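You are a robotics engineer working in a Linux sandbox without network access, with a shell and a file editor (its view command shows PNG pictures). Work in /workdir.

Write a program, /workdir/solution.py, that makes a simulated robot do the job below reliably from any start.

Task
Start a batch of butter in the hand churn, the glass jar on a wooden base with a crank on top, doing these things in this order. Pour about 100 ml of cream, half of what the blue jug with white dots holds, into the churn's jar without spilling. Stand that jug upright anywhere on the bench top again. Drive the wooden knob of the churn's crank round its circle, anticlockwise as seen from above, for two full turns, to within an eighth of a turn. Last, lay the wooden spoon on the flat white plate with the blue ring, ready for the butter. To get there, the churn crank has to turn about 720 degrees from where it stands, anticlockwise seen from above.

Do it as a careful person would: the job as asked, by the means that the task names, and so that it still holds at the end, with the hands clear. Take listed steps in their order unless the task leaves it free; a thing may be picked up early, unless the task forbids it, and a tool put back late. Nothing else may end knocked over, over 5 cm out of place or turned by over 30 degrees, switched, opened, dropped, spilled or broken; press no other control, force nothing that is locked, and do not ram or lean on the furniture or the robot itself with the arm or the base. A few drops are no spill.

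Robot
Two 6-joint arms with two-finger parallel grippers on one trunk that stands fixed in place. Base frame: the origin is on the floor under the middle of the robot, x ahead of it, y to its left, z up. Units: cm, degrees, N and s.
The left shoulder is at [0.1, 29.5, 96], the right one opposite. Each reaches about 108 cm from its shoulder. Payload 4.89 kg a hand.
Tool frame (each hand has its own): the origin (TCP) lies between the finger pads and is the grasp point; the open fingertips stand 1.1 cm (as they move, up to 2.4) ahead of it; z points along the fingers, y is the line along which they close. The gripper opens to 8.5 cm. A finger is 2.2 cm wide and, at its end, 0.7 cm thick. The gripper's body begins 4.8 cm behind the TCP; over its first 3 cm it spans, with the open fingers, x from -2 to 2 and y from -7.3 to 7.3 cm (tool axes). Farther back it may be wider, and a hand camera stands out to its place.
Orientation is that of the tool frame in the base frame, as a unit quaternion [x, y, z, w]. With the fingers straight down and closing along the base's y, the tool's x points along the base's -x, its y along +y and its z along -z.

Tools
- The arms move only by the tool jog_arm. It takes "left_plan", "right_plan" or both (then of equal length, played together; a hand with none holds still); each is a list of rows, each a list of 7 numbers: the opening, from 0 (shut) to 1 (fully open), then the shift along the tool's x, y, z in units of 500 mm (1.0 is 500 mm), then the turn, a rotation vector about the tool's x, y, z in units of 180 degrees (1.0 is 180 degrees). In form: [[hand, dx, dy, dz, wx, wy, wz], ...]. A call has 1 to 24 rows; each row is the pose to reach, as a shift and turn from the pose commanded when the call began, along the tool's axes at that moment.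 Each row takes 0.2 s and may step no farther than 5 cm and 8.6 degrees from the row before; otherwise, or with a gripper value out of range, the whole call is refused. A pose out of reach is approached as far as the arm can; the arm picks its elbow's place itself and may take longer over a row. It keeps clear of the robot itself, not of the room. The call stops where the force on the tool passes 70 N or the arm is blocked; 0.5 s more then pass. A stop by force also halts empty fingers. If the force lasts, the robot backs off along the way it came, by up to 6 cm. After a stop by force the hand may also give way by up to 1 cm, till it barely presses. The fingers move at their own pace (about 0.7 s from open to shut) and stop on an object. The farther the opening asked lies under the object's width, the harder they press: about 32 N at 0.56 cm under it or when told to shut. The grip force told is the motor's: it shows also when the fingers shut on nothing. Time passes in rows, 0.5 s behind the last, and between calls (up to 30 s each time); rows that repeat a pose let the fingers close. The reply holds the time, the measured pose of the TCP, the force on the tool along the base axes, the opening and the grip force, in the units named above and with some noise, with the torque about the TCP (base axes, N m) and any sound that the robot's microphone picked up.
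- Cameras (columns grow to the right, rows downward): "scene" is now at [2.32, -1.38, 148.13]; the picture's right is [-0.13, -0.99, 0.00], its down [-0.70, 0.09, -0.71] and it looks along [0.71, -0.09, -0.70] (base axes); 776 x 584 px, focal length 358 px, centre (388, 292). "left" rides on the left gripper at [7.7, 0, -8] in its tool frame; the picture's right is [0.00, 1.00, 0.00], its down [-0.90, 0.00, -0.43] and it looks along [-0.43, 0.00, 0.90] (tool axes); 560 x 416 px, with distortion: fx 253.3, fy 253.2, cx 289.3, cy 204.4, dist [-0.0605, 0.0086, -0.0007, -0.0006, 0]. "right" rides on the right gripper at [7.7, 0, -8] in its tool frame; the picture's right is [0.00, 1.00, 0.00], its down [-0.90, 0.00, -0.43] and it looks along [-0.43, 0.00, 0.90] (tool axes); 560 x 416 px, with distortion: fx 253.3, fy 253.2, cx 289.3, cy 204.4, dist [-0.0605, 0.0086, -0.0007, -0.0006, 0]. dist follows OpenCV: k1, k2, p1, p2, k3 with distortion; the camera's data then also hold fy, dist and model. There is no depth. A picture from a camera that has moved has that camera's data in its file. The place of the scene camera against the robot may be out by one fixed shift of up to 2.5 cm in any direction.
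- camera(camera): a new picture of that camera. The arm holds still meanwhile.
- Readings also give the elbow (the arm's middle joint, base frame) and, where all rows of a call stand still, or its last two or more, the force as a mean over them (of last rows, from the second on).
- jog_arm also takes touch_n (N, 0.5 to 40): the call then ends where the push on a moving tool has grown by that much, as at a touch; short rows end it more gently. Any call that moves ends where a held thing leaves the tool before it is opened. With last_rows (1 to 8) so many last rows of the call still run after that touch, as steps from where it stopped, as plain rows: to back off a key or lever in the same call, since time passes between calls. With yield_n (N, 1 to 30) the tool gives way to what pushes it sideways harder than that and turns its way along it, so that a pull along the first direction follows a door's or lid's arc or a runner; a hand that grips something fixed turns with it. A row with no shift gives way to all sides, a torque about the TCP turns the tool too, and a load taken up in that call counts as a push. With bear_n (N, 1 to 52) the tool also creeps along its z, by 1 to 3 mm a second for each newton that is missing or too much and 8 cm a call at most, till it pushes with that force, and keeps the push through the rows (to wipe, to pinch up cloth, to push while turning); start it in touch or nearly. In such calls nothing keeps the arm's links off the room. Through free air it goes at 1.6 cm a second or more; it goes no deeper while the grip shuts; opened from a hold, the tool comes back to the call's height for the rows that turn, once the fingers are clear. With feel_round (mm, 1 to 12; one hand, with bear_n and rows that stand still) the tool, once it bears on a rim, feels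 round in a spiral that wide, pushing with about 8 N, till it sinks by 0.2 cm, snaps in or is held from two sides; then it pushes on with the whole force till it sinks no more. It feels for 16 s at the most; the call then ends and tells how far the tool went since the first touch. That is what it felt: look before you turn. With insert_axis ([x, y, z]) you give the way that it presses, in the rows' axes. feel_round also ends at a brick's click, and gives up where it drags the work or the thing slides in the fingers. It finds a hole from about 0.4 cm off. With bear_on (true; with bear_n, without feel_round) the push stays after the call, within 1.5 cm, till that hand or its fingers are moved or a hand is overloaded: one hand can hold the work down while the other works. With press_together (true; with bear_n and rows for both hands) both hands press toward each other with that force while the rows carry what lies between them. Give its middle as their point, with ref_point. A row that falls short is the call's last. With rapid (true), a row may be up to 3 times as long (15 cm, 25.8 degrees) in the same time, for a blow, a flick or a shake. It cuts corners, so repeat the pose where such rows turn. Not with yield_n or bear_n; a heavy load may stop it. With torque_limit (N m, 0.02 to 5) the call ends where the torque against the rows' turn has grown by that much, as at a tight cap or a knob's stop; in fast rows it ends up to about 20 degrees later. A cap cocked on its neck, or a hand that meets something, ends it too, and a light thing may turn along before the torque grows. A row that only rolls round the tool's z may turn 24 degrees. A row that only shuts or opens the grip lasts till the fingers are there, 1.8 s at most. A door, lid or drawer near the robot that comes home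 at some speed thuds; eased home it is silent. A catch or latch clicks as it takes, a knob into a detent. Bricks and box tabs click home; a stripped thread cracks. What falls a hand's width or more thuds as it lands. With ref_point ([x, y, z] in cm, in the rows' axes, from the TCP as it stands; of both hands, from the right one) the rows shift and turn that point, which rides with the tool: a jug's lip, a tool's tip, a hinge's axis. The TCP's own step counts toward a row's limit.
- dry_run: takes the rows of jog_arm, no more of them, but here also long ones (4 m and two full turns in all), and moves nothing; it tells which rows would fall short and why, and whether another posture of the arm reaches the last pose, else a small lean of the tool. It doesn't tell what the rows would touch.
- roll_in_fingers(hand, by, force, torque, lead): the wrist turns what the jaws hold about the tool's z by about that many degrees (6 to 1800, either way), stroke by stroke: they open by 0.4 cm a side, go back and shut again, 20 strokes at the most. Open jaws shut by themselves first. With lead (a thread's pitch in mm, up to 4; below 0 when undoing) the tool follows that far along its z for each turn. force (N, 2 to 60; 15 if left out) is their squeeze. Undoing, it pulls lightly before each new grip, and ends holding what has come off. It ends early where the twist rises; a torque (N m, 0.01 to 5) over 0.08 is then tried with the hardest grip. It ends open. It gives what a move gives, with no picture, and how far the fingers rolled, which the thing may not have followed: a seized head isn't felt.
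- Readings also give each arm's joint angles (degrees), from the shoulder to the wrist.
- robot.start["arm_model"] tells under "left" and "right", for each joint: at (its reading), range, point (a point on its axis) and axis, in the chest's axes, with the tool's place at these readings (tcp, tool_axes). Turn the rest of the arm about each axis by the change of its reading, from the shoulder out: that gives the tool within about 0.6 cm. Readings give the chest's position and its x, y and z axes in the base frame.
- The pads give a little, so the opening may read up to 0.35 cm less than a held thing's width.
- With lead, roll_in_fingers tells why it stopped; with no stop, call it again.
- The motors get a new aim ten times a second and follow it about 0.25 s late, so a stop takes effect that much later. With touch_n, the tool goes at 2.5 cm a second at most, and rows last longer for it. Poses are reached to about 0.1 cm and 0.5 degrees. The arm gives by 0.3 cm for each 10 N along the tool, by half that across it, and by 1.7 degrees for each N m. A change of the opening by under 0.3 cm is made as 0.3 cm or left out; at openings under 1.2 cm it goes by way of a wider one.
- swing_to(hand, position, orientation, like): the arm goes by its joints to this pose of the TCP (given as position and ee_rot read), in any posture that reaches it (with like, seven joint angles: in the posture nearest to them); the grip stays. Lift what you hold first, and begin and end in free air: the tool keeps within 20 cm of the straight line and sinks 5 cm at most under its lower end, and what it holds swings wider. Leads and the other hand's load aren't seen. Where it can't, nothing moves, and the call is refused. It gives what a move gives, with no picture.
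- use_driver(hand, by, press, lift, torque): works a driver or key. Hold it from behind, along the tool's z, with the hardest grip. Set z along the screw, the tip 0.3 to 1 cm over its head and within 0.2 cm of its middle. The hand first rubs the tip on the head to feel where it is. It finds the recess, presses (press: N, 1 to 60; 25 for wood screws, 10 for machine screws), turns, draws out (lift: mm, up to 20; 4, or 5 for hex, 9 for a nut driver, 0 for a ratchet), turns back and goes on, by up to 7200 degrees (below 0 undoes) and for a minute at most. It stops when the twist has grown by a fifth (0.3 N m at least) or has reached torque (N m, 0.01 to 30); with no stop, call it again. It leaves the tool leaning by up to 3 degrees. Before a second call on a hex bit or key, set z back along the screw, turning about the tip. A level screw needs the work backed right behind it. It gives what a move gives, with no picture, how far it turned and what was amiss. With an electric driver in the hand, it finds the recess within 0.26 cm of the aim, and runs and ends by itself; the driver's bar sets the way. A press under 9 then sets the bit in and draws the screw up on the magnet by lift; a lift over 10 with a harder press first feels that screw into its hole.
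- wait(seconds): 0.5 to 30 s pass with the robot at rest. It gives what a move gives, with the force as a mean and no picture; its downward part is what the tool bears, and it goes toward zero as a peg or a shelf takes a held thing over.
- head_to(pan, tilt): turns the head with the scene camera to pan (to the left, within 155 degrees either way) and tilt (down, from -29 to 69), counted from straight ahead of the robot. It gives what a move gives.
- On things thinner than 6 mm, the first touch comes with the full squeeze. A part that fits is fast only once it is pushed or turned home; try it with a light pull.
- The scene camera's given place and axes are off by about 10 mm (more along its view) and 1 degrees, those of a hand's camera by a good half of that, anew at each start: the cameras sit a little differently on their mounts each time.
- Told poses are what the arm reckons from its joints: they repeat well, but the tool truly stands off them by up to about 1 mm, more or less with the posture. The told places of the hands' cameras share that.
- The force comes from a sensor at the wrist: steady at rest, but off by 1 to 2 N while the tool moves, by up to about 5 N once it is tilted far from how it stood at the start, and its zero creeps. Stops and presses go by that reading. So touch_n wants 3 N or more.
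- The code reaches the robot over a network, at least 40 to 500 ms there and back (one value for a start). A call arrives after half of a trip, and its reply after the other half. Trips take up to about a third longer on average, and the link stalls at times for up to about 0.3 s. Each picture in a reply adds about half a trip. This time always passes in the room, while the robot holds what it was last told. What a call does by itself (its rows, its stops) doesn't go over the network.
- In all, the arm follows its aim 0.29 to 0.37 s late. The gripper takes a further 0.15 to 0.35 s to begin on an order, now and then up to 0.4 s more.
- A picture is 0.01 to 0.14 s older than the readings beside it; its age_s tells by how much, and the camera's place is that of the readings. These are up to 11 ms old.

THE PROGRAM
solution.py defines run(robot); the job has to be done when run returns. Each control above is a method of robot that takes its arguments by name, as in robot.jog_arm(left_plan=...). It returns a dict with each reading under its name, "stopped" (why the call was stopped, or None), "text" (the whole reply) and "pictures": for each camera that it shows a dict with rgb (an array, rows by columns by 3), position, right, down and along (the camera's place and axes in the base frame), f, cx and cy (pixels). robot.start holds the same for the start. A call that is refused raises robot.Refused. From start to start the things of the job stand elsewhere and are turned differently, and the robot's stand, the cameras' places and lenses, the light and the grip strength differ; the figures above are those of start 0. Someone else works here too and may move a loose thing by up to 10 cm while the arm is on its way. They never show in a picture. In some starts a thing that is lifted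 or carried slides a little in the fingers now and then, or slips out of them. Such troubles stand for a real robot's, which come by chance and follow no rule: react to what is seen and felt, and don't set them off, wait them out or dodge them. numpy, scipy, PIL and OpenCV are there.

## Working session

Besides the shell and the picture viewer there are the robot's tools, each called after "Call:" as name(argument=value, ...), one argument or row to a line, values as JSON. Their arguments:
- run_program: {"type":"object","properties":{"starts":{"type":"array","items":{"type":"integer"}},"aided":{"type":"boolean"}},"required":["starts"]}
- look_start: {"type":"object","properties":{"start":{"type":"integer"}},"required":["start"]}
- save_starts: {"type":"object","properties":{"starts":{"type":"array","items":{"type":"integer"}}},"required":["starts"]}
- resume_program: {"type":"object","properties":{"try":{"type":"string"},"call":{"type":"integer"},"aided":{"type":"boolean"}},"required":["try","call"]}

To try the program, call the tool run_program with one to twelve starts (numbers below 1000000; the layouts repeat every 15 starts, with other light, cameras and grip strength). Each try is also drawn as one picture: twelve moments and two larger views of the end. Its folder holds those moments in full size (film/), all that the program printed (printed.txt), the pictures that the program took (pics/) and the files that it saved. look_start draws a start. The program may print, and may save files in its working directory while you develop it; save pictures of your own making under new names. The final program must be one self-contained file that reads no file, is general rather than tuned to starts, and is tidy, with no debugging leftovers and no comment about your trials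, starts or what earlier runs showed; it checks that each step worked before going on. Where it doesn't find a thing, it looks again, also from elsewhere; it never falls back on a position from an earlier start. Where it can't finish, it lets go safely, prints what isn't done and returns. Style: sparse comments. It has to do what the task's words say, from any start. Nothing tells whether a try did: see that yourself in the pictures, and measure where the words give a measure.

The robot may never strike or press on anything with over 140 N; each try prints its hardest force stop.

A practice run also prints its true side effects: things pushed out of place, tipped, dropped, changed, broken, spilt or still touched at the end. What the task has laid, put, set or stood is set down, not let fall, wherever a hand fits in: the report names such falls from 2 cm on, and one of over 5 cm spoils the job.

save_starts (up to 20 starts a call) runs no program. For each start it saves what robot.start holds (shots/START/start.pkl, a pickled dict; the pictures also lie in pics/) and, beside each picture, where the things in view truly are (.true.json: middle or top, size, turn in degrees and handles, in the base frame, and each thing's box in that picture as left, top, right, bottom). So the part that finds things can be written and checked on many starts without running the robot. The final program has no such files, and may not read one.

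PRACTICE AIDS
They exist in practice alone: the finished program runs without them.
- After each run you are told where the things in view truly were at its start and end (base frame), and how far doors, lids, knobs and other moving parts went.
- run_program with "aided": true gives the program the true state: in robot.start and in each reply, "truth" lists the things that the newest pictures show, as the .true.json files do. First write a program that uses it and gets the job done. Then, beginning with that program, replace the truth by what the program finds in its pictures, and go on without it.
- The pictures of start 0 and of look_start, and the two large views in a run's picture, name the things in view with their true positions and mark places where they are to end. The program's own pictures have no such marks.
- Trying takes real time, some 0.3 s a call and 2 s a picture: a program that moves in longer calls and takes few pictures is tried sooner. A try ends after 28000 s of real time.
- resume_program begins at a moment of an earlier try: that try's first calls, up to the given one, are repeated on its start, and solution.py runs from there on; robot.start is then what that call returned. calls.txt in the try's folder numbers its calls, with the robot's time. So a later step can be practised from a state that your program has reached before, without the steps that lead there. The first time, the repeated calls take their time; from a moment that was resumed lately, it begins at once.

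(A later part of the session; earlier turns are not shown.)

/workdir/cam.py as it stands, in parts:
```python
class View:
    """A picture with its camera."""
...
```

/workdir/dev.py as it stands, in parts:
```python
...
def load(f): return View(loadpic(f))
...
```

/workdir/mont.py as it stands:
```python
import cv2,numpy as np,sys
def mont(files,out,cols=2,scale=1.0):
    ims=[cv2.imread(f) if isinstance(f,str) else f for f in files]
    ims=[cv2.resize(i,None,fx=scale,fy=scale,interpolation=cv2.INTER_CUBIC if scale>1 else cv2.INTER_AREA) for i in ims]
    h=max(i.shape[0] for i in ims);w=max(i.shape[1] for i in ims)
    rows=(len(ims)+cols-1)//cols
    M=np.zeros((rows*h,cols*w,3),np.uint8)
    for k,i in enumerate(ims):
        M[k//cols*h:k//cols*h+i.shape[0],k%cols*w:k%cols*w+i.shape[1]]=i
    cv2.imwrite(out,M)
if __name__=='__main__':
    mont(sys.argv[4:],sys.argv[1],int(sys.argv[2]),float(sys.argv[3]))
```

```bash
cd /workdir; cat > base.py <<'EOF'
import numpy as np
import cv2
from scipy.optimize import least_squares
from scipy.spatial.transform import Rotation as Rot

UP = np.array([0.0, 0.0, 1.0])


def unit(v):
    v = np.asarray(v, float)
    return v / np.linalg.norm(v, axis=-1, keepdims=True)


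def heading(deg):
    a = np.radians(deg)
    return np.stack([np.cos(a), np.sin(a), 0.0 * a], -1)


def bearing(v):
    return np.degrees(np.arctan2(v[..., 1], v[..., 0]))


def wrap(deg):
    return (deg + 180) % 360 - 180


def turn(axis, deg):
    return Rot.from_rotvec(unit(axis) * np.radians(deg)[..., None]).as_matrix()


def aim(azimuth, pitch):
    """Tool axes for fingers that point along azimuth and pitch degrees down, camera on top."""
    h, s, c = heading(azimuth), np.sin(np.radians(pitch)), np.cos(np.radians(pitch))
    z, x = h * c - UP * s, h * s + UP * c
    return np.column_stack([x, np.cross(z, x), z])


class Chain:
    """Closed-form kinematics of one arm. The right arm is the left one mirrored."""

    JOINTS = [0, 1, 3, 4, 5, 6]

    def __init__(self, model, chest):
        point = np.array(model["point"], float)[self.JOINTS]
        axis = unit(np.array(model["axis"], float)[self.JOINTS])
        self.range = np.array(model["range"], float)[self.JOINTS]
        self.mirror = np.array([1, np.sign(point[0, 1]), 1])
        self.base = (point[0] + chest) * self.mirror

        def across(v):
            return np.linalg.norm(v - axis[1] * (v @ axis[1]))

        self.upper, self.fore = across(point[2] - point[1]), across(point[3] - point[2])
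        self.side = abs((point[4] - point[0]) @ axis[1])
        self.drop = abs((model["tcp"] - point[4]) @ axis[4])
        self.hand = abs((model["tcp"] - point[4]) @ axis[5])

    def solve(self, p, R, wrist):
        """Joint angles, spare reach in cm, and points along the arm; wrist is the sign of joint 5."""
        m = self.mirror
        p, R = np.reshape(p, (-1, 3)) * m, np.reshape(R, (-1, 3, 3)) * np.outer(m, m)
        hub = p - self.hand * R[:, :, 2]
        d = hub - self.base
        far = np.maximum(np.hypot(d[:, 0], d[:, 1]), self.side + 1)
        plane = bearing(d) + np.degrees(np.arcsin(self.side / far))
        out, left = heading(plane), heading(plane + 90)
        xl, yl, zl = np.einsum("ni,nij->jn", left, R)
        q5 = wrist * np.arccos(np.clip(-zl, -1, 1))
        q6 = np.arctan2(-wrist * xl, wrist * yl)
        a = np.arctan2(-wrist * np.sum(out * R[:, :, 2], 1), -wrist * R[:, 2, 2])
        link = out * np.cos(a)[:, None] - UP * np.sin(a)[:, None]
        knee = hub - self.drop * link
        u, w = np.sum((knee - self.base) * out, 1), knee[:, 2] - self.base[2]
        span = np.hypot(u, w)
        q3 = np.arccos(np.clip((span ** 2 - self.upper ** 2 - self.fore ** 2) / (2 * self.upper * self.fore), -1, 1))
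        q2 = np.arctan2(u, w) - np.arctan2(self.fore * np.sin(q3), self.upper + self.fore * np.cos(q3))
        q = np.degrees(np.c_[-np.radians(plane), q2, q3, q2 + q3 - a, q5, q6])
        middle = self.range.mean(1)
        q = wrap(q - middle) + middle
        elbow = self.base + self.upper * (out * np.sin(q2)[:, None] + UP * np.cos(q2)[:, None])
        inner = knee + self.side * left
        points = [hub - 2 * R[:, :, 2], hub + 2 * link, knee - 2 * link, knee + 6 * left]
        points += [inner + (elbow - inner) * t for t in (0, 0.2, 0.4, 0.6)]
        return q, self.upper + self.fore - span, np.stack(points, 1) * m

    def ease(self, p, R, wrist):
        """Per pose, how far it is from the reach, a joint's stop or a wrist singularity, in about cm."""
        q, spare, points = self.solve(p, R, wrist)
        stop = np.minimum(q - self.range[:, 0], self.range[:, 1] - q)
        stop[:, 2] = self.range[2, 1] - q[:, 2]
        bend = 90 - np.abs(np.abs(q[:, 4]) - 90)
        return np.minimum(spare - 0.3, np.minimum(stop.min(1) - 2, bend - 12) / 4), q, points
EOF
cat > t.py <<'EOF'
from dev import *
for s in range(4):
  d=pickle.load(open(f'shots/{s}/start.pkl','rb'))
  for side in ['left','right']:
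    C=Chain(d['arm_model'][side],np.array(d['chest position']))
    print(C.solve(d[side+'_position'],Rot.from_quat(d[side+'_ee_rot']).as_matrix(),1)[:2],d[side+'_joint angles'],C.upper,C.fore,C.side,C.drop,C.hand)
C=Chain(d['arm_model']['left'],np.array(d['chest position']))
print(C.solve([56.57, 10.4, 97.3],Rot.from_quat([0.93, -0.163, 0.324, 0.057]).as_matrix(),-1),[18.7, 19.3, 0.0, 91.0, -31.3, -89.2, -0.9])
for ch in [(93,5),(93,15),(83,15),(98,0)]:
  for pitch in [0,5,10,15,20]:
    out=[]
    for az in [-30,-20,-10,0]:
      P=np.array([*ch,110])+8.5*heading(np.arange(0,360,15.))
      out.append(C.ease(P,np.tile(aim(az,pitch),(24,1,1)),-1)[0].min())
    print(ch,pitch,np.array(out))
EOF
python t.py
```

```text
(array([[25.16, -9.07, 79.  , 69.94, 90.  , 25.16]]), array([18.62])) [25.2, -9.1, 0.0, 79.1, 70.0, 90.0, 25.2] 42.49521343189693 39.198149188718894 13.400765815989953 10.002451403512087 24.201440821870428
(array([[ 18.32, -13.47,  73.69,  60.14,  89.86,  18.43]]), array([16.29])) [18.3, -13.5, 0.0, 73.8, 60.2, 89.9, 18.4] 42.499593935071445 39.19184925895724 13.398476114436814 10.001680990128575 24.205580743042983
(array([[ 22.14, -10.28,  73.47,  63.19,  90.  ,  22.02]]), array([16.19])) [22.1, -10.3, 0.0, 73.5, 63.2, 90.0, 22.1] 42.49576261995874 39.19629295115961 13.404261624457122 10.000026951886356 24.203156789842186
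(array([[ 20.88, -13.6 ,  81.71,  68.09,  89.74,  21.  ]]), array([19.87])) [21.0, -13.6, 0.0, 81.7, 68.1, 89.8, 21.1] 42.4947837099381 39.20042212014526 13.402617243230033 9.999614161818965 24.200366670271332
(array([[12.28, -9.45, 83.37, 74.06, 89.91, 12.28]]), array([20.65])) [12.3, -9.4, 0.0, 83.4, 74.0, 90.0, 12.3] 42.50250475883835 39.19196090778689 13.397880274707136 9.991549937743116 24.204091929599436
(array([[16.06, -5.59, 80.23, 74.75, 90.03, 16.06]]), array([19.18])) [16.0, -5.6, 0.0, 80.3, 74.7, 90.0, 16.0] 42.50381567180359 39.19691440068511 13.397221344513943 9.99855330184537 24.206515079161882
(array([[ 9.58,  0.29, 81.43, 81.73, 90.  ,  9.58]]), array([19.74])) [9.6, 0.3, 0.0, 81.4, 81.7, 90.0, 9.6] 42.50054950727275 39.19768558939596 13.402977122114352 10.007862638742319 24.20148678992569
(array([[ 19.67, -14.18,  79.03,  65.  ,  89.93,  19.67]]), array([18.64])) [19.6, -14.2, 0.0, 79.0, 64.9, 89.9, 19.6] 42.49929396148814 39.19991522465816 13.39871748603548 10.000373719985785 24.199372192027372
(array([[ 18.7 ,  19.34,  91.  , -31.25, -89.24,  -0.92]]), array([24.39]), array([[[ 41.26,  15.95, 117.83],
        [ 40.95,  16.03, 115.02],
        [ 51.34,  12.51, 123.72],
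        [ 51.78,  18.69, 122.48],
        [ 54.16,  25.71, 122.48],
        [ 47.19,  28.06, 125.2 ],
        [ 40.23,  30.42, 127.93],
        [ 33.27,  32.78, 130.65]]])) [18.7, 19.3, 0.0, 91.0, -31.3, -89.2, -0.9]
(93, 5) 0 [-0.11  0.09 -0.71 -2.38]
(93, 5) 5 [-1.7  -1.47 -2.26 -3.96]
(93, 5) 10 [-3.46 -3.19 -3.97 -5.68]
(93, 5) 15 [-5.36 -5.07 -5.83 -7.52]
(93, 5) 20 [-7.37 -7.07 -7.8  -9.45]
(93, 15) 0 [2.65 3.39 3.2  2.06]
(93, 15) 5 [0.99 1.8  1.63 0.48]
(93, 15) 10 [-0.82  0.03 -0.11 -1.25]
(93, 15) 15 [-2.75 -1.88 -2.   -3.12]
(93, 15) 20 [-4.77 -3.9  -4.   -5.08]
(83, 15) 0 [10.19 12.58 12.18 10.75]
(83, 15) 5 [10.25 10.92 10.54  9.1 ]
(83, 15) 10 [8.39 9.09 8.74 7.3 ]
(83, 15) 15 [6.41 7.12 6.8  5.39]
(83, 15) 20 [4.33 5.05 4.76 3.39]
(98, 0) 0 [-6.4  -6.39 -7.3  -9.06]
(98, 0) 5 [ -7.94  -7.91  -8.82 -10.62]
(98, 0) 10 [ -9.65  -9.59 -10.49 -12.31]
(98, 0) 15 [-11.51 -11.43 -12.31 -14.11]
(98, 0) 20 [-13.49 -13.39 -14.25 -16.01]
```

```bash
cd /workdir; cat > world.py <<'EOF'


# Sizes of the things, in cm.
JUG_H, JUG_R, RIM_R = 9.0, 3.4, 3.15
JAR_R, JAR_TOP = 8.5, 16.8
CRANK_R, KNOB_Z = 8.5, 29.0
PLATE_R, PLATE_H = 11.0, 2.4
SPOON_L = 26.0

# What is screwed to the bench or belongs to the separator, from the foot of the churn's axis.
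RODS = np.array([
    [0, 0, 5, 0, 0, 22, 0.5], [-0.8, 0, 21.4, 11, 0, 21.4, 1.5], [10.5, 0, 0, 10.5, 0, 21.4, 1.7],
    [0, 0, 23, 0, 0, 24.4, 1.8], [-7.5, 10, 0.8, -7.5, -10, 0.8, 1.3], [-7.5, 10, 0.8, 12, 10, 0.8, 1.3],
    [-7.5, -10, 0.8, 12, -10, 0.8, 1.3],
    [-2, 48, 0, -2, 48, 31, 7.5], [-2, 48, 39, -2, 48, 41, 12.5], [-8.5, 44.3, 28.6, -18.7, 40.8, 20.3, 1.3],
    [-7.8, 51.8, 25, -18.7, 55.9, 20.4, 1.5], [-9, 48, 32.3, -13, 52.6, 32.3, 2], [-2, 44, 18, -2, 33, 18, 2],
    [-2, 32.5, 18, -2, 32.5, 5.3, 1], [-2, 32, 5.3, -2, 24.5, 5.3, 1.3], [-8, 40.5, 0, 4, 40.5, 0, 2],
    [10, -38, 0, 14, -38, 58, 3.5], [-6, -37.8, 12, 2, -37.8, 14, 2], [-19, -83, 3, -25, -100, 3, 10]])
DRUMS = np.array([[0, 0, 8.9, JAR_TOP], [-19.7, 40.7, 4.7, 8], [-20, 56.5, 6.5, 13], [2, -37.9, 5.8, 17.5],
                  [5, -38, 8, 2], [3, -81, 20, 32]])
WALL_X, EDGE_X = 18.0, -36.0


def hand_balls(width):
    """The gripper and its camera as balls (x, y, z, radius) in the tool frame."""
    w = width / 2
    half = [(x, w + 0.6, z + (4.25 - w) * 0.3, 0.75) for x in (-0.55, 0.55) for z in (0.5, -0.5, -1.5)]
    half += [(x, w + 0.6, -3.3, 1.3) for x in (-0.8, 0.8)]
    half += [(0, w + 2.4, -3.8, 1.6), (0, 0.5 * w + 4.3, -5.8, 1.7), (0, 5.8, -7.8, 1.7)]
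    balls = half + [(x, -y, z, r) for x, y, z, r in half]
    balls += [(0, 0, -7.8, 3.1), (0, 0, -12, 4.2), (0, 0, -15.5, 4.2), (0, 0, -19, 4.4), (8.6, 0, -9.6, 2.6), (5.2, 0, -11.3, 1.5)]
    return np.array(balls)


def jug_balls(handle):
    """The upright jug as balls, from the middle of its rim."""
    ring = heading(np.arange(0, 360, 30.0))
    balls = [(*(ring[k] * (r - 0.7) + UP * z), 0.8) for r, z in ((RIM_R, -0.6), (3.2, -8.3)) for k in range(12)]
    balls += [(0, 0, z, JUG_R) for z in (-3.2, -4.5, -5.8)]
    loop = ((4.3, -1.4), (5.8, -1.2), (7.2, -1.7), (7.9, -3.0), (7.7, -4.6), (6.6, -5.8), (5.0, -6.4))
    return np.array(balls + [(*(heading(handle) * r + UP * z), 0.8) for r, z in loop])


def gaps(points, radii, rods, drums):
    """Distance of each ball from the nearest rod or standing drum."""
    x = points.reshape(-1, 3)
    a, d = rods[:, :3], rods[:, 3:6] - rods[:, :3]
    dd = np.maximum((d * d).sum(1), 1e-9)
    along = x @ d.T - (a * d).sum(1)
    t = np.clip(along / dd, 0, 1)
    square = (x * x).sum(1)[:, None] - 2 * x @ a.T + (a * a).sum(1) - 2 * t * along + t * t * dd
    gap = (np.sqrt(np.maximum(square, 0)) - rods[:, 6]).min(1)
    for cx, cy, r, top in drums:
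        side, over = np.hypot(x[:, 0] - cx, x[:, 1] - cy) - r, x[:, 2] - top
        gap = np.minimum(gap, np.hypot(np.maximum(side, 0), np.maximum(over, 0)) + np.minimum(np.maximum(side, over), 0))
    return gap.reshape(points.shape[:-1]) - radii


def carried(balls, p, R):
    return np.einsum("nij,kj->nki", R, balls[:, :3]) + p[:, None]
EOF
cat > t.py <<'EOF'
from dev import *
exec(open('world.py').read())
import time,itertools
d=pickle.load(open(f'shots/0/start.pkl','rb'))
C=Chain(d['arm_model']['left'],np.array(d['chest position']))
for ch in [(93,5),(98,0)]:
  for pitch in [25,30,35,40,45,50]:
    out=[]
    for az in [-30,-20,-10,0]:
      P=np.array([*ch,110])+8.5*heading(np.arange(0,360,15.))
      out.append(C.ease(P,np.tile(aim(az,pitch)@turn([0,0,1],180),(24,1,1)),1)[0].min())
    print(ch,pitch,np.array(out))
rods=np.vstack([RODS,[[0,0,24.3,0,-8.5,24.3,1.2],[0,-8.5,26,0,-8.5,31.3,1.4]]])
H=hand_balls(6.8)
def plan(churn,pitch,hrel):
    R0=aim(0,pitch); rim=np.array([0,0,3.0])+heading(0)*0.3
    J=jug_balls(hrel); J[:,:3]=(J[:,:3]+rim)@R0
    B=np.vstack([H,J]); best=(-9,)
    tilts=np.array([0,20,35,50,65,72.])
    for dirrel in [-120,-105,-90,-75,-60,-45,45,60,75,90,105,120]:
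        if abs(wrap(dirrel-hrel))<55: continue
        lip=(rim+heading(dirrel)*RIM_R)@R0
        Rt=turn(heading(dirrel+90),tilts)@R0
        loc=carried(B,-Rt@lip,Rt)
        # stream to the hand
        hb=loc[2:,:len(H)]
        st=np.array([heading(dirrel)*0.3*np.sqrt(h)-UP*h for h in (0.5,1.5,3,4.5,6,8)])
        wet=(np.linalg.norm(hb[:,:,None]-st,axis=-1)-H[:,3,None]).min()
        if wet<0.8: continue
        for az in range(-70,71,10):
            Z=turn(UP,az)
            for b in range(90,271,15):
                land=heading(b)*4.7
                L=land-heading(az+dirrel)*0.8
                for h in (5,7,9):
                    Ls=L+UP*(JAR_TOP+np.maximum(h,[11.5,10,7.5,0,0,0]))[:,None]
                    P=loc@Z.T+Ls[:,None]
                    g=gaps(P,B[:,3],rods,DRUMS).min()
                    s=min(g,2)+min(wet,2)*0.5-0.15*h
                    if s+1<best[0]: continue
                    e,q,_=C.ease(Ls+churn-(Z@Rt)@lip,Z@Rt,-1)
                    s+=min(e.min(),2)*0.5 if e.min()>0 else -99
                    if s>best[0]: best=(round(s,2),'gap',round(g,1),'wet',round(wet,1),'ease',round(e.min(),1),'dir',dirrel,'az',az,'b',b,'h',h)
    return best
for churn in [(93,5,80),(83,15,80)]:
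  for pitch,hrel in [(20,0),(30,0),(30,45),(30,-45),(45,0),(45,45),(45,-45),(55,0),(55,180),(55,135),(55,-135),(65,180),(65,0)]:
    print(churn,pitch,hrel,*plan(np.array(churn),pitch,hrel))
EOF
time python t.py
```

```text
(93, 5) 25 [4.12 4.12 3.42 2.08]
(93, 5) 30 [3.44 3.44 2.78 1.53]
(93, 5) 35 [2.51 2.51 1.9  0.74]
(93, 5) 40 [ 1.34  1.34  0.79 -0.28]
(93, 5) 45 [-0.04 -0.03 -0.54 -1.51]
(93, 5) 50 [-1.62 -1.6  -2.05 -2.93]
(98, 0) 25 [-2.41 -2.51 -3.28 -4.68]
(98, 0) 30 [-3.05 -3.15 -3.88 -5.18]
(98, 0) 35 [-3.94 -4.04 -4.71 -5.92]
(98, 0) 40 [-5.07 -5.16 -5.77 -6.89]
(98, 0) 45 [-6.42 -6.49 -7.05 -8.07]
(98, 0) 50 [-7.95 -8.01 -8.51 -9.44]
(93, 5, 80) 20 0 0.65 gap 0.4 wet 1.5 ease 0.6 dir -60 az -40 b 135 h 5
(93, 5, 80) 30 0 -9
(93, 5, 80) 30 45 -9
(93, 5, 80) 30 -45 -9
(93, 5, 80) 45 0 -9
(93, 5, 80) 45 45 -9
(93, 5, 80) 45 -45 -9
(93, 5, 80) 55 0 -9
(93, 5, 80) 55 180 -9
(93, 5, 80) 55 135 -9
(93, 5, 80) 55 -135 -9
(93, 5, 80) 65 180 -9
(93, 5, 80) 65 0 -9
(83, 15, 80) 20 0 2.36 gap 1.4 wet 1.5 ease 8.5 dir -60 az -30 b 90 h 5
(83, 15, 80) 30 0 2.37 gap 1.4 wet 1.5 ease 6.1 dir -60 az -30 b 90 h 5
(83, 15, 80) 30 45 2.37 gap 1.4 wet 1.5 ease 6.1 dir -60 az -30 b 90 h 5
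(83, 15, 80) 30 -45 1.02 gap 0.0 wet 1.5 ease 2.3 dir 60 az -10 b 165 h 5
(83, 15, 80) 45 0 1.86 gap 1.4 wet 0.9 ease 3.1 dir -75 az -20 b 90 h 7
(83, 15, 80) 45 45 1.94 gap 1.6 wet 1.6 ease 1.8 dir -60 az -40 b 150 h 9
(83, 15, 80) 45 -45 0.04 gap 0.3 wet 0.9 ease 0.2 dir 75 az -20 b 180 h 5
(83, 15, 80) 55 0 -9
(83, 15, 80) 55 180 -9
(83, 15, 80) 55 135 -9
(83, 15, 80) 55 -135 -9
(83, 15, 80) 65 180 -9
(83, 15, 80) 65 0 -9
real	0m16.626s
user	0m16.759s
sys	0m0.020s
```

```bash
cd /workdir; cat > t.py <<'EOF'
from dev import *
exec(open('world.py').read())
import time,itertools
d=pickle.load(open(f'shots/0/start.pkl','rb'))
C=Chain(d['arm_model']['left'],np.array(d['chest position']))
rods=np.vstack([RODS[:4],[[0,0,24.3,0,-8.5,24.3,1.2],[0,-8.5,26,0,-8.5,31.3,1.4]]])
H=hand_balls(6.8)
def plan(churn,pitch,under,wrist,hrel):
    R0=aim(0,pitch)@turn([0,0,1],180*under); rim=np.array([0,0,3.0])+heading(0)*0.4*np.cos(np.radians(pitch))
    J=jug_balls(hrel); J[:,:3]=(J[:,:3]+rim)@R0
    B=np.vstack([H,J]); best=(-9,)
    tilts=np.array([0,20,35,50,65,72.])
    for dirrel in range(-180,180,15):
        if abs(wrap(dirrel-hrel))<55: continue
        lip=(rim+heading(dirrel)*RIM_R)@R0
        Rt=turn(heading(dirrel+90),tilts)@R0
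        loc=carried(B,-Rt@lip,Rt)
        hb=loc[2:,:len(H)]
        st=np.array([heading(dirrel)*0.3*np.sqrt(h)-UP*h for h in (0.5,1.5,3,4.5,6,8)])
        wet=(np.linalg.norm(hb[:,:,None]-st,axis=-1)-H[:,3,None]).min()
        if wet<0.8: continue
        for az in range(-90,91,10):
            Z=turn(UP,az)
            for b in range(75,271,15):
                land=heading(b)*4.7
                L=land-heading(az+dirrel)*0.8
                for h in (5,7,9,11):
                    Ls=L+UP*(JAR_TOP+np.maximum(h,[11.5,10,7.5,0,0,0]))[:,None]
                    e,q,_=C.ease(Ls+churn-(Z@Rt)@lip,Z@Rt,wrist)
                    if e.min()<0 or np.abs(np.diff(q,axis=0)).max()>90: break
                    s=min(wet,2)*0.5-0.15*h+min(e.min(),2)*0.5
                    if s+2<best[0]: break
                    P=loc@Z.T+Ls[:,None]
                    g=gaps(P,B[:,3],rods,DRUMS[:1]).min()
                    s+=min(g,2)
                    if s>best[0]: best=(round(s,2),'gap',round(g,1),'wet',round(wet,1),'ease',round(e.min(),1),'dir',dirrel,'az',az,'b',b,'h',h,'q5',q[:,4].round()[[0,-1]],'q6',q[:,5].round()[[0,-1]])
    return best
churn=(93,5,80)
for under,wrist in [(0,-1),(0,1),(1,1)]:
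  for pitch,hrel in [(10,0),(20,0),(30,0),(45,0),(60,0),(60,180),(75,0),(75,180),(90,0)]:
    print('under',under,'wrist',wrist,pitch,hrel,*plan(np.array(churn),pitch,under,wrist,hrel),flush=True)
EOF
time python t.py
```

```text
under 0 wrist -1 10 0 1.72 gap 1.1 wet 1.6 ease 1.2 dir -60 az -30 b 105 h 5 q5 [ -63. -101.] q6 [ -5. -68.]
under 0 wrist -1 20 0 0.71 gap 0.4 wet 1.5 ease 0.7 dir -60 az -40 b 135 h 5 q5 [ -54. -104.] q6 [-15. -72.]
under 0 wrist -1 30 0 1.45 gap 1.7 wet 0.8 ease 1.5 dir -75 az -30 b 135 h 9 q5 [ -68. -116.] q6 [-13. -70.]
under 0 wrist -1 45 0 -9
under 0 wrist -1 60 0 -9
under 0 wrist -1 60 180 -9
under 0 wrist -1 75 0 -9
under 0 wrist -1 75 180 -9
under 0 wrist -1 90 0 -9
under 0 wrist 1 10 0 2.4 gap 1.4 wet 1.6 ease 2.4 dir 60 az -70 b 165 h 5 q5 [21. 33.] q6 [153. 146.]
under 0 wrist 1 20 0 2.39 gap 1.4 wet 1.5 ease 4.6 dir 60 az -60 b 180 h 5 q5 [38. 35.] q6 [152. 153.]
under 0 wrist 1 30 0 2.38 gap 1.4 wet 1.5 ease 3.7 dir -60 az -40 b 75 h 5 q5 [ 57. 114.] q6 [158. 110.]
under 0 wrist 1 45 0 2.13 gap 2.3 wet 1.6 ease 2.7 dir -60 az -30 b 120 h 11 q5 [ 73. 138.] q6 [162. 131.]
under 0 wrist 1 60 0 1.73 gap 1.3 wet 1.7 ease 2.7 dir -60 az -40 b 90 h 9 q5 [ 73. 145.] q6 [149. 129.]
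under 0 wrist 1 60 180 2.35 gap 2.0 wet 2.6 ease 2.0 dir -45 az -70 b 105 h 11 q5 [ 63. 133.] q6 [116. 102.]
under 0 wrist 1 75 0 -0.42 gap 0.1 wet 0.9 ease 0.7 dir -60 az -50 b 120 h 9 q5 [ 80. 153.] q6 [139. 131.]
under 0 wrist 1 75 180 1.31 gap 1.7 wet 1.8 ease 0.2 dir 45 az 20 b 180 h 9 q5 [100.  29.] q6 [-140. -157.]
under 0 wrist 1 90 0 -9
under 1 wrist 1 10 0 2.41 gap 1.4 wet 1.6 ease 4.9 dir 60 az -60 b 180 h 5 q5 [34. 31.] q6 [-15. -13.]
under 1 wrist 1 20 0 2.39 gap 1.4 wet 1.5 ease 4.6 dir 60 az -60 b 180 h 5 q5 [38. 35.] q6 [-28. -27.]
under 1 wrist 1 30 0 2.39 gap 1.4 wet 1.5 ease 10.5 dir -60 az -30 b 90 h 5 q5 [ 67. 124.] q6 [-14. -61.]
under 1 wrist 1 45 0 2.41 gap 1.4 wet 1.6 ease 6.1 dir -60 az -30 b 90 h 5 q5 [ 73. 138.] q6 [-18. -51.]
under 1 wrist 1 60 0 2.35 gap 1.3 wet 1.7 ease 3.6 dir -60 az -40 b 90 h 5 q5 [ 73. 145.] q6 [-31. -51.]
under 1 wrist 1 60 180 2.58 gap 1.3 wet 2.6 ease 2.8 dir -45 az -60 b 90 h 5 q5 [ 65. 138.] q6 [-53. -65.]
under 1 wrist 1 75 0 0.42 gap 0.4 wet 0.9 ease 0.7 dir -60 az -50 b 120 h 5 q5 [ 80. 153.] q6 [-41. -49.]
under 1 wrist 1 75 180 1.48 gap 2.1 wet 0.9 ease 1.3 dir -60 az -50 b 135 h 11 q5 [ 80. 153.] q6 [-41. -48.]
under 1 wrist 1 90 0 -9
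real	0m9.291s
user	0m9.385s
sys	0m0.044s
```

```bash
cd /workdir; cat > arm.py <<'EOF'


class Failed(Exception):
    pass


def under(azimuth, pitch):
    """Tool axes for fingers that point along azimuth and pitch degrees down, camera below."""
    return aim(azimuth, pitch) * [-1, -1, 1]


class Room:
    """What stands on the bench, for keeping clear of it."""

    def __init__(self, foot):
        self.foot = np.array(foot, float)
        self.crank = -90.0
        self.loose = {}

    def gaps(self, points, radii, skip=()):
        x = points - self.foot
        rods, drums = [RODS], [DRUMS]
        if "crank" not in skip:
            kx, ky, _ = CRANK_R * heading(self.crank)
            rods.append([[0, 0, 24.3, kx, ky, 24.3, 1.2], [kx, ky, 26, kx, ky, 31.3, 1.4]])
        for name, (at, angle) in self.loose.items():
            if name in skip:
                continue
            at, d = at - self.foot, heading(angle)
            if name == "jug":
                drums.append([[at[0], at[1], JUG_R, JUG_H]])
                rods += [[[*(at + UP * z), *(at + UP * z + 7.5 * d), 1.1]] for z in (4, 7.3)]
            elif name == "plate":
                drums.append([[at[0], at[1], PLATE_R, PLATE_H]])
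            else:
                rods.append([[*(at - 12.5 * d), *(at + 12.5 * d), 0.8], [*(at + 9 * d - UP), *(at + 11 * d - UP), 2.2]])
        gap = np.minimum(gaps(x, radii, np.vstack(rods), np.vstack(drums)), WALL_X - x[..., 0] - radii)
        return gap if "bench" in skip else np.minimum(gap, x[..., 2] - radii)


class Arm:
    def __init__(self, robot, side):
        self.robot, self.side = robot, side
        self.chain = Chain(robot.start["arm_model"][side], np.array(robot.start["chest position"]))
        self.take(robot.start, True)
        self.opening = min(1.0, self.width / 8.5)
        self.load = np.zeros((0, 4))

    def take(self, reply, reset=False):
        s = self.side
        self.reply = reply
        self.at = np.array(reply[s + "_position"], float)
        self.axes = Rot.from_quat(reply[s + "_ee_rot"]).as_matrix()
        self.q = np.array(reply[s + "_joint angles"], float)[Chain.JOINTS]
        self.width = reply[s + "_grip_width"]
        self.force = np.array(reply.get(s + "_mean force", reply[s + "_force"]), float)
        self.torque = np.array(reply[s + "_wrist_torque"], float)
        if reset or reply.get("stopped") or np.linalg.norm(self.at - self.p) > 0.8:
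            self.p, self.R = self.at.copy(), self.axes.copy()
            return False
        return True

    def play(self, P, R, **options):
        for i in range(0, len(P), 24):
            p, r = P[i:i + 24], R[i:i + 24]
            rows = np.c_[np.full(len(p), self.opening), (p - self.p) @ self.R / 50,
                         Rot.from_matrix(self.R.T @ r).as_rotvec() / np.pi]
            reply = self.robot.jog_arm(**{self.side + "_plan": rows.tolist()}, **options)
            self.p, self.R = p[-1], r[-1]
            if not self.take(reply):
                return False
        return True

    def line(self, p, R=None, step=3.0, swing=6.0, start=None, spin=0):
        p0, R0 = start or (self.p, self.R)
        R = R0 if R is None else R
        w = Rot.from_matrix(R @ R0.T).as_rotvec()
        n = int(np.ceil(max(np.linalg.norm(p - p0) / step, np.degrees(np.linalg.norm(w)) / swing, 1)))
        t = np.arange(1, n + 1)[:, None] / n
        return p0 + (p - p0) * t, Rot.from_rotvec(w * t).as_matrix() @ R0

    def move(self, p, R=None, step=3.0, swing=6.0, **options):
        return self.play(*self.line(np.array(p, float), R, step, swing), **options)

    def grip(self, opening):
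        self.opening = opening
        self.play(np.array([self.p] * 2), np.array([self.R] * 2))

    def rest(self, seconds):
        self.take(self.robot.wait(seconds=seconds))

    def look(self):
        return View(self.robot.camera(camera=self.side)["pictures"][self.side])

    def margins(self, room, P, R, balls, skip=()):
        """Least gap to the room and least ease of the arm over these poses."""
        ease, q, links = self.chain.ease(P, R, 1)
        if len(q) > 1 and np.abs(np.diff(q, axis=0)).max() > 90:
            return -9.0, -9.0
        gap = min(room.gaps(carried(balls, P, R), balls[:, 3], skip).min(), room.gaps(links, 6.0).min())
        return gap, ease.min()
EOF
cat > pour.py <<'EOF'


def pour_path(hold, side, azimuth, lip, height, tilts):
    """Tool poses that tip the jug towards side (from the hand's azimuth) with its lip over the given place."""
    pitch, rim = hold
    R0 = under(0, pitch)
    R = turn(UP, azimuth) @ turn(heading(side + 90), tilts) @ R0
    rise = height + (11.5 - height) * np.clip(1 - (tilts / 52) ** 1.5, 0, 1)
    return lip + UP * (JAR_TOP + rise)[:, None] - R @ (rim + heading(side) @ R0 * RIM_R), R


def plan_pour(arm, room, hold, handle):
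    pitch, rim = hold
    R0 = under(0, pitch)
    hand, jug = hand_balls(2 * JUG_R), jug_balls(handle)
    balls = np.vstack([hand, np.c_[jug[:, :3] @ R0 + rim, jug[:, 3]]])
    tilts = np.array([0, 20, 35, 50, 62, 72.0])
    fall = np.array([0.5, 1.5, 3, 4.5, 6, 8])
    best = (-np.inf, None)
    for side in (-75, -60, -45, -30, 45, 60, 75):
        if abs(wrap(side - handle)) < 55:
            continue
        P, R = pour_path(hold, side, 0, np.zeros(3), 11.5, tilts[2:])
        stream = np.outer(0.3 * np.sqrt(fall), heading(side)) + np.outer(JAR_TOP + 11.5 - fall, UP)
        dry = (np.linalg.norm(carried(hand, P, R)[:, :, None] - stream, axis=-1) - hand[:, 3, None]).min()
        if dry < 0.8:
            continue
        for azimuth in range(-80, 31, 10):
            for where in range(90, 226, 15):
                lip = room.foot + 4.7 * heading(where) - 0.8 * heading(azimuth + side)
                for height in (5, 6.5, 8, 10):
                    score = 0.5 * min(dry, 2) - 0.2 * height
                    if score + 3 <= best[0]:
                        break
                    gap, ease = arm.margins(room, *pour_path(hold, side, azimuth, lip, height, tilts), balls, ("jug",))
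                    if ease < 0:
                        break
                    score += min(gap, 2) + 0.5 * min(ease, 2)
                    if gap > 0.8 and score > best[0]:
                        best = (score, (side, azimuth, lip, height), gap, ease, dry)
    return best


def plan_grasps(arm, room):
    at, handle = room.loose["jug"]
    hand = hand_balls(8.5)
    loop = jug_balls(handle)[-7:] + [*(at + UP * JUG_H), 0]
    found = []
    for pitch in (40, 50, 60, 68):
        for azimuth in range(-80, 81, 5):
            R = under(azimuth, pitch)
            p = at + UP * (JUG_H - 3.1) - 0.4 * np.cos(np.radians(pitch)) * heading(azimuth)
            P = np.array([p + UP * 16, p + UP * 8, p + UP * 4, p] + [p - R[:, 2] * d for d in (3, 6, 10)])
            Rs = np.array([R] * len(P))
            gap, ease = arm.margins(room, P, Rs, hand, ("jug",))
            near = (np.linalg.norm(carried(hand, P, Rs)[:, :, None] - loop[:, :3], axis=-1) - hand[:, 3, None] - loop[:, 3]).min()
            if min(gap, near) > 0.5 and ease > 0:
                score = min(gap, 2.5) + min(near, 2) + 0.3 * min(ease, 3) - 0.004 * abs(azimuth + 15)
                found.append((score, pitch, azimuth, p, R, gap, near, ease))
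    return sorted(found, key=lambda g: -g[0])
EOF
cat > t.py <<'EOF'
from dev import *
exec(open('world.py').read()+open('arm.py').read()+open('pour.py').read())
import time
class Rb: pass
for s in range(15):
    rb=Rb(); rb.start=pickle.load(open(f'shots/{s}/start.pkl','rb'))
    T={t['name']:t for t in json.load(open(f'shots/{s}/pics/000_scene.true.json'))['things']}
    L=Arm(rb,'left'); room=Room([*T['churn jar']['centre'][:2],80])
    j=T['coffee bean jug']; room.loose['jug']=(np.array([*j['centre'][:2],80])-2.6*heading(j['yaw']),j['yaw'])
    for n,k in (('plate','plate'),('spoon','butter spoon')): room.loose[n]=(np.array([*T[k]['centre'][:2],80.]),T[k]['yaw'])
    t=time.time()
    G=plan_grasps(L,room); print(s,j['yaw'],len(G),round(time.time()-t,1))
    seen=set()
    for g in G:
        if g[1] in seen: continue
        seen.add(g[1]); t=time.time()
        sc,pitch,az,p,R=g[:5]
        b=plan_pour(L,room,(pitch,(room.loose['jug'][0]+UP*9-p)@R),j['yaw']-az)
        print('   ',pitch,az,'hrel',wrap(j['yaw']-az),np.array([sc,*g[5:]]),'|',round(b[0],2),b[1] and (b[1][:2],(b[1][2]-room.foot)[:2],b[1][3]),np.array(b[2:]),round(time.time()-t,1))
        if len(seen)>1:break
EOF
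time python t.py
```

```text
0 155.0 38 0.1
    68 -5 hrel 160.0 [ 5.27  4.48  1.91 17.03] | 2.66 ((-45, -60), array([-1.01,  5.31]), 6.5) [1.96 2.73 2.25] 0.6
    60 -5 hrel 160.0 [ 4.72  4.44  1.36 14.87] | 2.66 ((-45, -50), array([0.07, 5.5 ]), 6.5) [1.96 2.55 2.62] 0.9
1 71.0 68 0.1
    60 25 hrel 46.0 [ 5.24  4.44  2.   10.8 ] | 2.66 ((-45, -30), array([-1.42,  5.31]), 6.5) [1.96 5.46 2.62] 0.7
    40 30 hrel 41.0 [5.22 2.88 2.27 8.81] | 2.66 ((-45, -30), array([-1.42,  5.31]), 6.5) [1.96 8.95 2.54] 0.7
2 86.0 66 0.1
    60 40 hrel 46.0 [5.18 4.44 2.   9.92] | 2.66 ((-45, -50), array([0.07, 5.5 ]), 6.5) [1.96 2.56 2.62] 0.6
    40 45 hrel 41.0 [5.16 2.88 2.27 7.35] | 2.66 ((-45, -30), array([-1.42,  5.31]), 6.5) [1.96 5.2  2.54] 0.7
3 -141.0 26 0.1
    68 30 hrel -171.0 [ 4.86  2.34  1.8  16.74] | 2.66 ((-45, -70), array([0.34, 5.43]), 6.5) [1.96 4.99 2.25] 0.7
    60 25 hrel -166.0 [ 4.23  2.23  1.26 16.31] | 2.66 ((-45, -30), array([-1.42,  5.31]), 6.5) [1.96 4.04 2.62] 0.9
4 85.0 68 0.1
    40 40 hrel 45.0 [5.18 2.88 2.01 3.61] | 2.66 ((-45, -30), array([-1.42,  5.31]), 6.5) [1.96 9.31 2.54] 0.8
    50 40 hrel 45.0 [5.18 4.41 2.03 4.55] | 2.66 ((-45, -30), array([-1.42,  5.31]), 6.5) [1.96 7.61 2.57] 0.7
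5 36.0 80 0.1
    60 -10 hrel 46.0 [ 5.38  3.69  2.   16.58] | 2.55 ((-45, -50), array([-2.28,  4.87]), 6.5) [1.91 1.89 2.62] 0.6
    40 -5 hrel 41.0 [ 5.36  2.88  2.27 12.73] | 2.66 ((-45, -30), array([-1.42,  5.31]), 6.5) [1.96 2.93 2.54] 0.7
6 28.0 99 0.1
    60 -15 hrel 43.0 [5.4  4.44 2.19 4.69] | 2.66 ((-45, -30), array([-1.42,  5.31]), 6.5) [1.96 6.41 2.62] 0.6
    68 -15 hrel 43.0 [5.4  4.48 2.13 6.42] | 2.66 ((-45, -70), array([0.34, 5.43]), 6.5) [1.96 7.36 2.25] 0.4
7 -67.0 51 0.1
    68 -30 hrel -37.0 [ 5.34  2.72  2.55 14.27] | -inf None [] 0.3
    60 -35 hrel -32.0 [ 5.32  2.61  2.9  12.76] | -inf None [] 0.6
8 144.0 26 0.1
    68 -20 hrel 164.0 [ 4.73  1.99  1.86 13.  ] | 2.66 ((-45, -60), array([0.21, 5.47]), 6.5) [1.96 5.77 2.25] 0.6
    50 80 hrel 64.0 [3.9  4.1  0.88 9.5 ] | 2.66 ((-45, -30), array([-1.42,  5.31]), 6.5) [1.96 5.72 2.57] 0.7
9 -144.0 32 0.1
    68 15 hrel -159.0 [ 5.13  4.02  1.85 16.81] | 2.66 ((-45, -60), array([-1.01,  5.31]), 6.5) [1.96 2.78 2.25] 0.6
    60 15 hrel -159.0 [ 4.67  4.44  1.39 16.52] | 2.66 ((-45, -50), array([0.07, 5.5 ]), 6.5) [1.96 2.59 2.62] 0.8
10 -130.0 35 0.1
    68 30 hrel -160.0 [5.13 4.48 1.91 5.71] | 2.66 ((-45, -60), array([-1.01,  5.31]), 6.5) [1.96 5.4  2.25] 0.7
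    60 30 hrel -160.0 [4.58 4.44 1.36 4.57] | 2.66 ((-45, -30), array([-1.42,  5.31]), 6.5) [1.96 2.59 2.62] 0.9
11 69.0 70 0.1
    50 25 hrel 44.0 [5.24 4.41 2.09 3.77] | 2.66 ((-45, -30), array([-1.42,  5.31]), 6.5) [1.96 7.61 2.57] 0.7
    60 25 hrel 44.0 [5.24 4.44 2.13 5.29] | 2.66 ((-45, -30), array([-1.42,  5.31]), 6.5) [1.96 4.02 2.62] 0.6
12 -169.0 37 0.1
    68 -10 hrel -159.0 [ 5.23  4.48  1.85 15.06] | 2.66 ((-45, -60), array([0.21, 5.47]), 6.5) [1.96 5.66 2.25] 0.7
    60 -10 hrel -159.0 [ 4.77  4.44  1.39 13.16] | 2.66 ((-45, -30), array([-1.42,  5.31]), 6.5) [1.96 5.49 2.62] 0.9
13 10.0 112 0.1
    40 -15 hrel 25.0 [5.4  2.88 3.33 8.71] | 2.66 ((-45, -30), array([-1.42,  5.31]), 6.5) [1.96 5.21 2.54] 0.7
    50 -15 hrel 25.0 [ 5.4   4.41  3.33 10.4 ] | 2.66 ((-45, -50), array([0.07, 5.5 ]), 6.5) [1.96 5.29 2.57] 0.7
14 -157.0 37 0.1
    68 5 hrel -162.0 [ 5.2   3.75  1.88 13.  ] | 2.66 ((-45, -60), array([0.21, 5.47]), 6.5) [1.96 4.74 2.25] 0.6
    60 0 hrel -157.0 [ 4.77  3.54  1.43 10.89] | 2.66 ((-45, -50), array([0.07, 5.5 ]), 6.5) [1.96 4.43 2.62] 0.8
real	0m22.540s
user	0m22.429s
sys	0m0.139s
```

```bash
cd /workdir; cat > ex3.py <<'EOF'


import pickle
def run(robot):
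    np.set_printoptions(precision=2,suppress=True,linewidth=150)
    T={t['name']:t for t in robot.start['truth']}
    L=Arm(robot,'left'); Rr=Arm(robot,'right')
    room=Room([*T['churn jar']['centre'][:2],80])
    j=T['coffee bean jug']; at=np.array([*j['centre'][:2],80])-2.6*heading(j['yaw']); room.loose['jug']=(at,j['yaw'])
    Rr.move([40,-45,125],under(0,90),4,8)
    for g in plan_grasps(L,room):
        sc,pitch,az,p,R=g[:5]
        hold=(pitch,(at+UP*9-p)@R)
        b=plan_pour(L,room,hold,j['yaw']-az)
        if b[1]: break
    print(pitch,az,b)
    def truth(tag):
        r=robot.camera(camera='scene'); 
        for t in r['truth']:
            if 'jug' in t['name']: print(tag,t, L.at, L.width)
    def weigh(tag,n=2):
        for i in range(n):
            L.rest(8); print(tag,L.reply['time'],L.force,L.torque)
    def view(t,az,pitch,d):
        R=under(az,pitch+25.5)
        cam=t-aim(az,pitch)[:,2]*d
        print(L.move(cam-R@np.array([7.7,0,-8]),R,4,8)); L.look()
    view(at+UP*8,0,62,24)
    view(at+UP*8,0,45,24)
    L.move(p-R[:,2]*10,R); L.look()
    L.move(p+UP*3,R,1.5); weigh('empty')
    L.move(p,R,1); L.look()
    L.grip(0); print(L.width,L.reply['left_gripper_force'],L.force); L.look()
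    L.move(p+UP*3,R,0.6); weigh('full',3); L.look(); truth('lifted')
    side,azimuth,lip,height=b[1]
    P,Rs=pour_path(hold,side,azimuth,lip,height,np.array([0.]))
    L.move([*p[:2],P[0][2]],R,1.5)
    L.move(P[0],Rs[0],1.5,4); L.look(); truth('over'); weigh('over',1)
    a=0
    for goal in (25,32,36,40,44,48,52,55,58):
        tl=np.linspace(a,goal,int((goal-a)/(3 if a==0 else 1))+2)[1:]; a=goal
        print(goal,L.play(*pour_path(hold,side,azimuth,lip,height,tl)),L.force); L.look(); truth(goal)
    L.rest(4); L.look()
    L.play(*pour_path(hold,side,azimuth,lip,height,np.linspace(a,0,15)[1:])); weigh('over',1); L.look()
    L.move([*p[:2],P[0][2]],R,1.5,4); L.move(p+UP*3,R,1.5); weigh('half',3); truth('back')
    print(L.move(p-UP*1,R,0.3,touch_n=4),L.reply['stopped'],L.at,p)
    L.grip(1); L.move(L.p+UP*3,R,1); weigh('empty')
    L.move(p-R[:,2]*10,R)
    view(at+UP*8,0,45,24)
    view(at+UP*8,0,62,24)
    view(room.foot+UP*10,-20,45,34)
EOF
cat base.py cam.py world.py arm.py pour.py ex3.py > solution.py
```

```text
(no output)
```

Call:
run_program(
  starts=[0],
  aided=true,
)

```text
start 0: the program ran to its end; ended at 172 s after 75 calls; force stops 0; side effects: none; picture: runs/005_start0/film.png
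truly, at the start (base frame, cm): coffee bean jug middle [78.8, 29.0, 84.5], turned 155.0 degrees; churn jar middle [93.0, 10.0, 89.3], turned -90.0 degrees; dairy bench top [84.0, -32.0, 80.0], turned -90.0 degrees; churn crank middle [93.0, 6.9, 98.8], turned to 0.0 degrees (shut 0.0, open 360.0); butter spoon middle [63.1, 8.0, 80.4], turned 169.0 degrees; plate middle [75.3, -22.1, 81.2], turned -110.0 degrees
truly, at the end (base frame, cm): coffee bean jug middle [78.9, 29.0, 84.5], turned 155.0 degrees; churn jar middle [93.0, 10.0, 89.3], turned -90.0 degrees; dairy bench top [84.0, -32.0, 80.0], turned -90.0 degrees; churn crank middle [93.0, 6.9, 98.8], turned to -0.0 degrees (shut 0.0, open 360.0); butter spoon middle [63.1, 8.0, 80.4], turned 169.0 degrees; plate middle [75.3, -22.1, 81.2], turned -110.0 degrees; separator crank middle [91.0, 40.8, 89.7], turned to 0.0 degrees (shut 0.0, open 360.0); cream cup middle [73.0, 50.8, 83.5], turned 90.0 degrees; separator cock middle [80.3, 59.6, 112.2], turned to 0.0 degrees (shut 0.0, open 90.0)
truly, parts that move: churn crank turns from 0 (shut) to 360 (open) degrees: 0 at the start, 0 to 0 on the way, -0 at the end; separator crank turns from 0 (shut) to 360 (open) degrees: 0 at the start, 0 to 0 on the way, 0 at the end; separator cock turns from 0 (shut) to 90 (open) degrees: 0 at the start, 0 to 0 on the way, 0 at the end; first dairy drawer slides from 0 (shut) to 374 (open) mm: -0 at the start, -0 to -0 on the way, -0 at the end; second dairy drawer slides from 0 (shut) to 374 (open) mm: -0 at the start, -0 to -0 on the way, -0 at the end
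offee bean jug', 'centre': [92.8, 22.4, 104.9], 'size': [12.0, 6.8, 9.0], 'yaw': 105.0, 'tilt': 36, 'foot_top_z': [97.2, 112.6], 'handles': [[91.6, 26.2, 108.4]]} [ 93.09  19.63 104.81] 7.15
40 True [-0.4  1.1 -2.7]
40 {'name': 'coffee bean jug', 'centre': [92.8, 22.4, 105.0], 'size': [12.0, 6.8, 9.0], 'yaw': 106.0, 'tilt': 40, 'foot_top_z': [97.1, 112.8], 'handles': [[91.4, 25.9, 108.7]]} [ 93.04  19.67 104.65] 7.15
44 True [-0.3  1.1 -3.6]
44 {'name': 'coffee bean jug', 'centre': [92.8, 22.4, 104.9], 'size': [12.0, 6.8, 9.0], 'yaw': 107.0, 'tilt': 44, 'foot_top_z': [96.9, 112.9], 'handles': [[91.4, 25.6, 108.8]]} [ 93.06  19.67 104.38] 7.15
48 True [-0.3  0.6 -2.5]
48 {'name': 'coffee bean jug', 'centre': [92.8, 22.3, 104.8], 'size': [12.0, 6.8, 9.0], 'yaw': 109.0, 'tilt': 48, 'foot_top_z': [96.7, 112.9], 'handles': [[91.4, 25.3, 108.9]]} [ 93.1   19.7  104.16] 7.15
52 True [-0.1  1.7 -3.4]
52 {'name': 'coffee bean jug', 'centre': [92.7, 22.2, 104.8], 'size': [12.0, 6.8, 9.0], 'yaw': 112.0, 'tilt': 52, 'foot_top_z': [96.6, 113.0], 'handles': [[91.2, 24.9, 109.1]]} [ 93.05  19.62 103.94] 7.15
55 True [-0.1  0.9 -3.2]
55 {'name': 'coffee bean jug', 'centre': [92.7, 22.2, 105.1], 'size': [12.0, 6.8, 9.0], 'yaw': 113.0, 'tilt': 55, 'foot_top_z': [96.9, 113.3], 'handles': [[91.1, 24.7, 109.5]]} [ 93.    19.64 104.16] 7.15
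58 True [-0.1  1.5 -3.3]
58 {'name': 'coffee bean jug', 'centre': [92.7, 22.0, 105.5], 'size': [12.0, 6.8, 9.0], 'yaw': 116.0, 'tilt': 58, 'foot_top_z': [97.3, 113.7], 'handles': [[91.1, 24.2, 110.0]]} [ 93.01  19.49 104.42] 7.15
over 110.7 [ 0.47 -0.04 -2.05] [ 0.02  0.09 -0.06]
half 125.9 [-0.28  0.36 -2.27] [-0.06 -0.05 -0.03]
half 134.4 [-0.25  0.39 -2.34] [-0.07 -0.05 -0.03]
half 143.0 [-0.23  0.36 -2.38] [-0.06 -0.02 -0.02]
back {'name': 'coffee bean jug', 'centre': [78.9, 29.0, 87.5], 'size': [12.0, 6.8, 9.0], 'yaw': 155.0, 'tilt': 0, 'foot_top_z': [82.9, 92.0], 'handles': [[74.2, 31.2, 88.4]]} [80.99 27.96 88.87] 7.15
back {'name': 'skim milk jug', 'centre': [72.5, 69.2, 86.0], 'size': [15.1, 9.9, 12.0], 'yaw': 90.0, 'tilt': 0, 'foot_top_z': [80.0, 92.0], 'handles': [[72.5, 76.0, 87.2]]} [80.99 27.96 88.87] 7.15
False stopped in row 13 (left hand): the force on the tool changed by as much as was asked; the commanded pose now lies on the row's line, as far along as the tool got [80.99 27.95 85.9 ] [81.01 27.91 85.9 ]
empty 157.8 [-0.41  0.41 -0.96] [-0.02 -0.13 -0.03]
empty 166.3 [-0.39  0.38 -1.  ] [-0.01 -0.09 -0.02]
True
True
True
```

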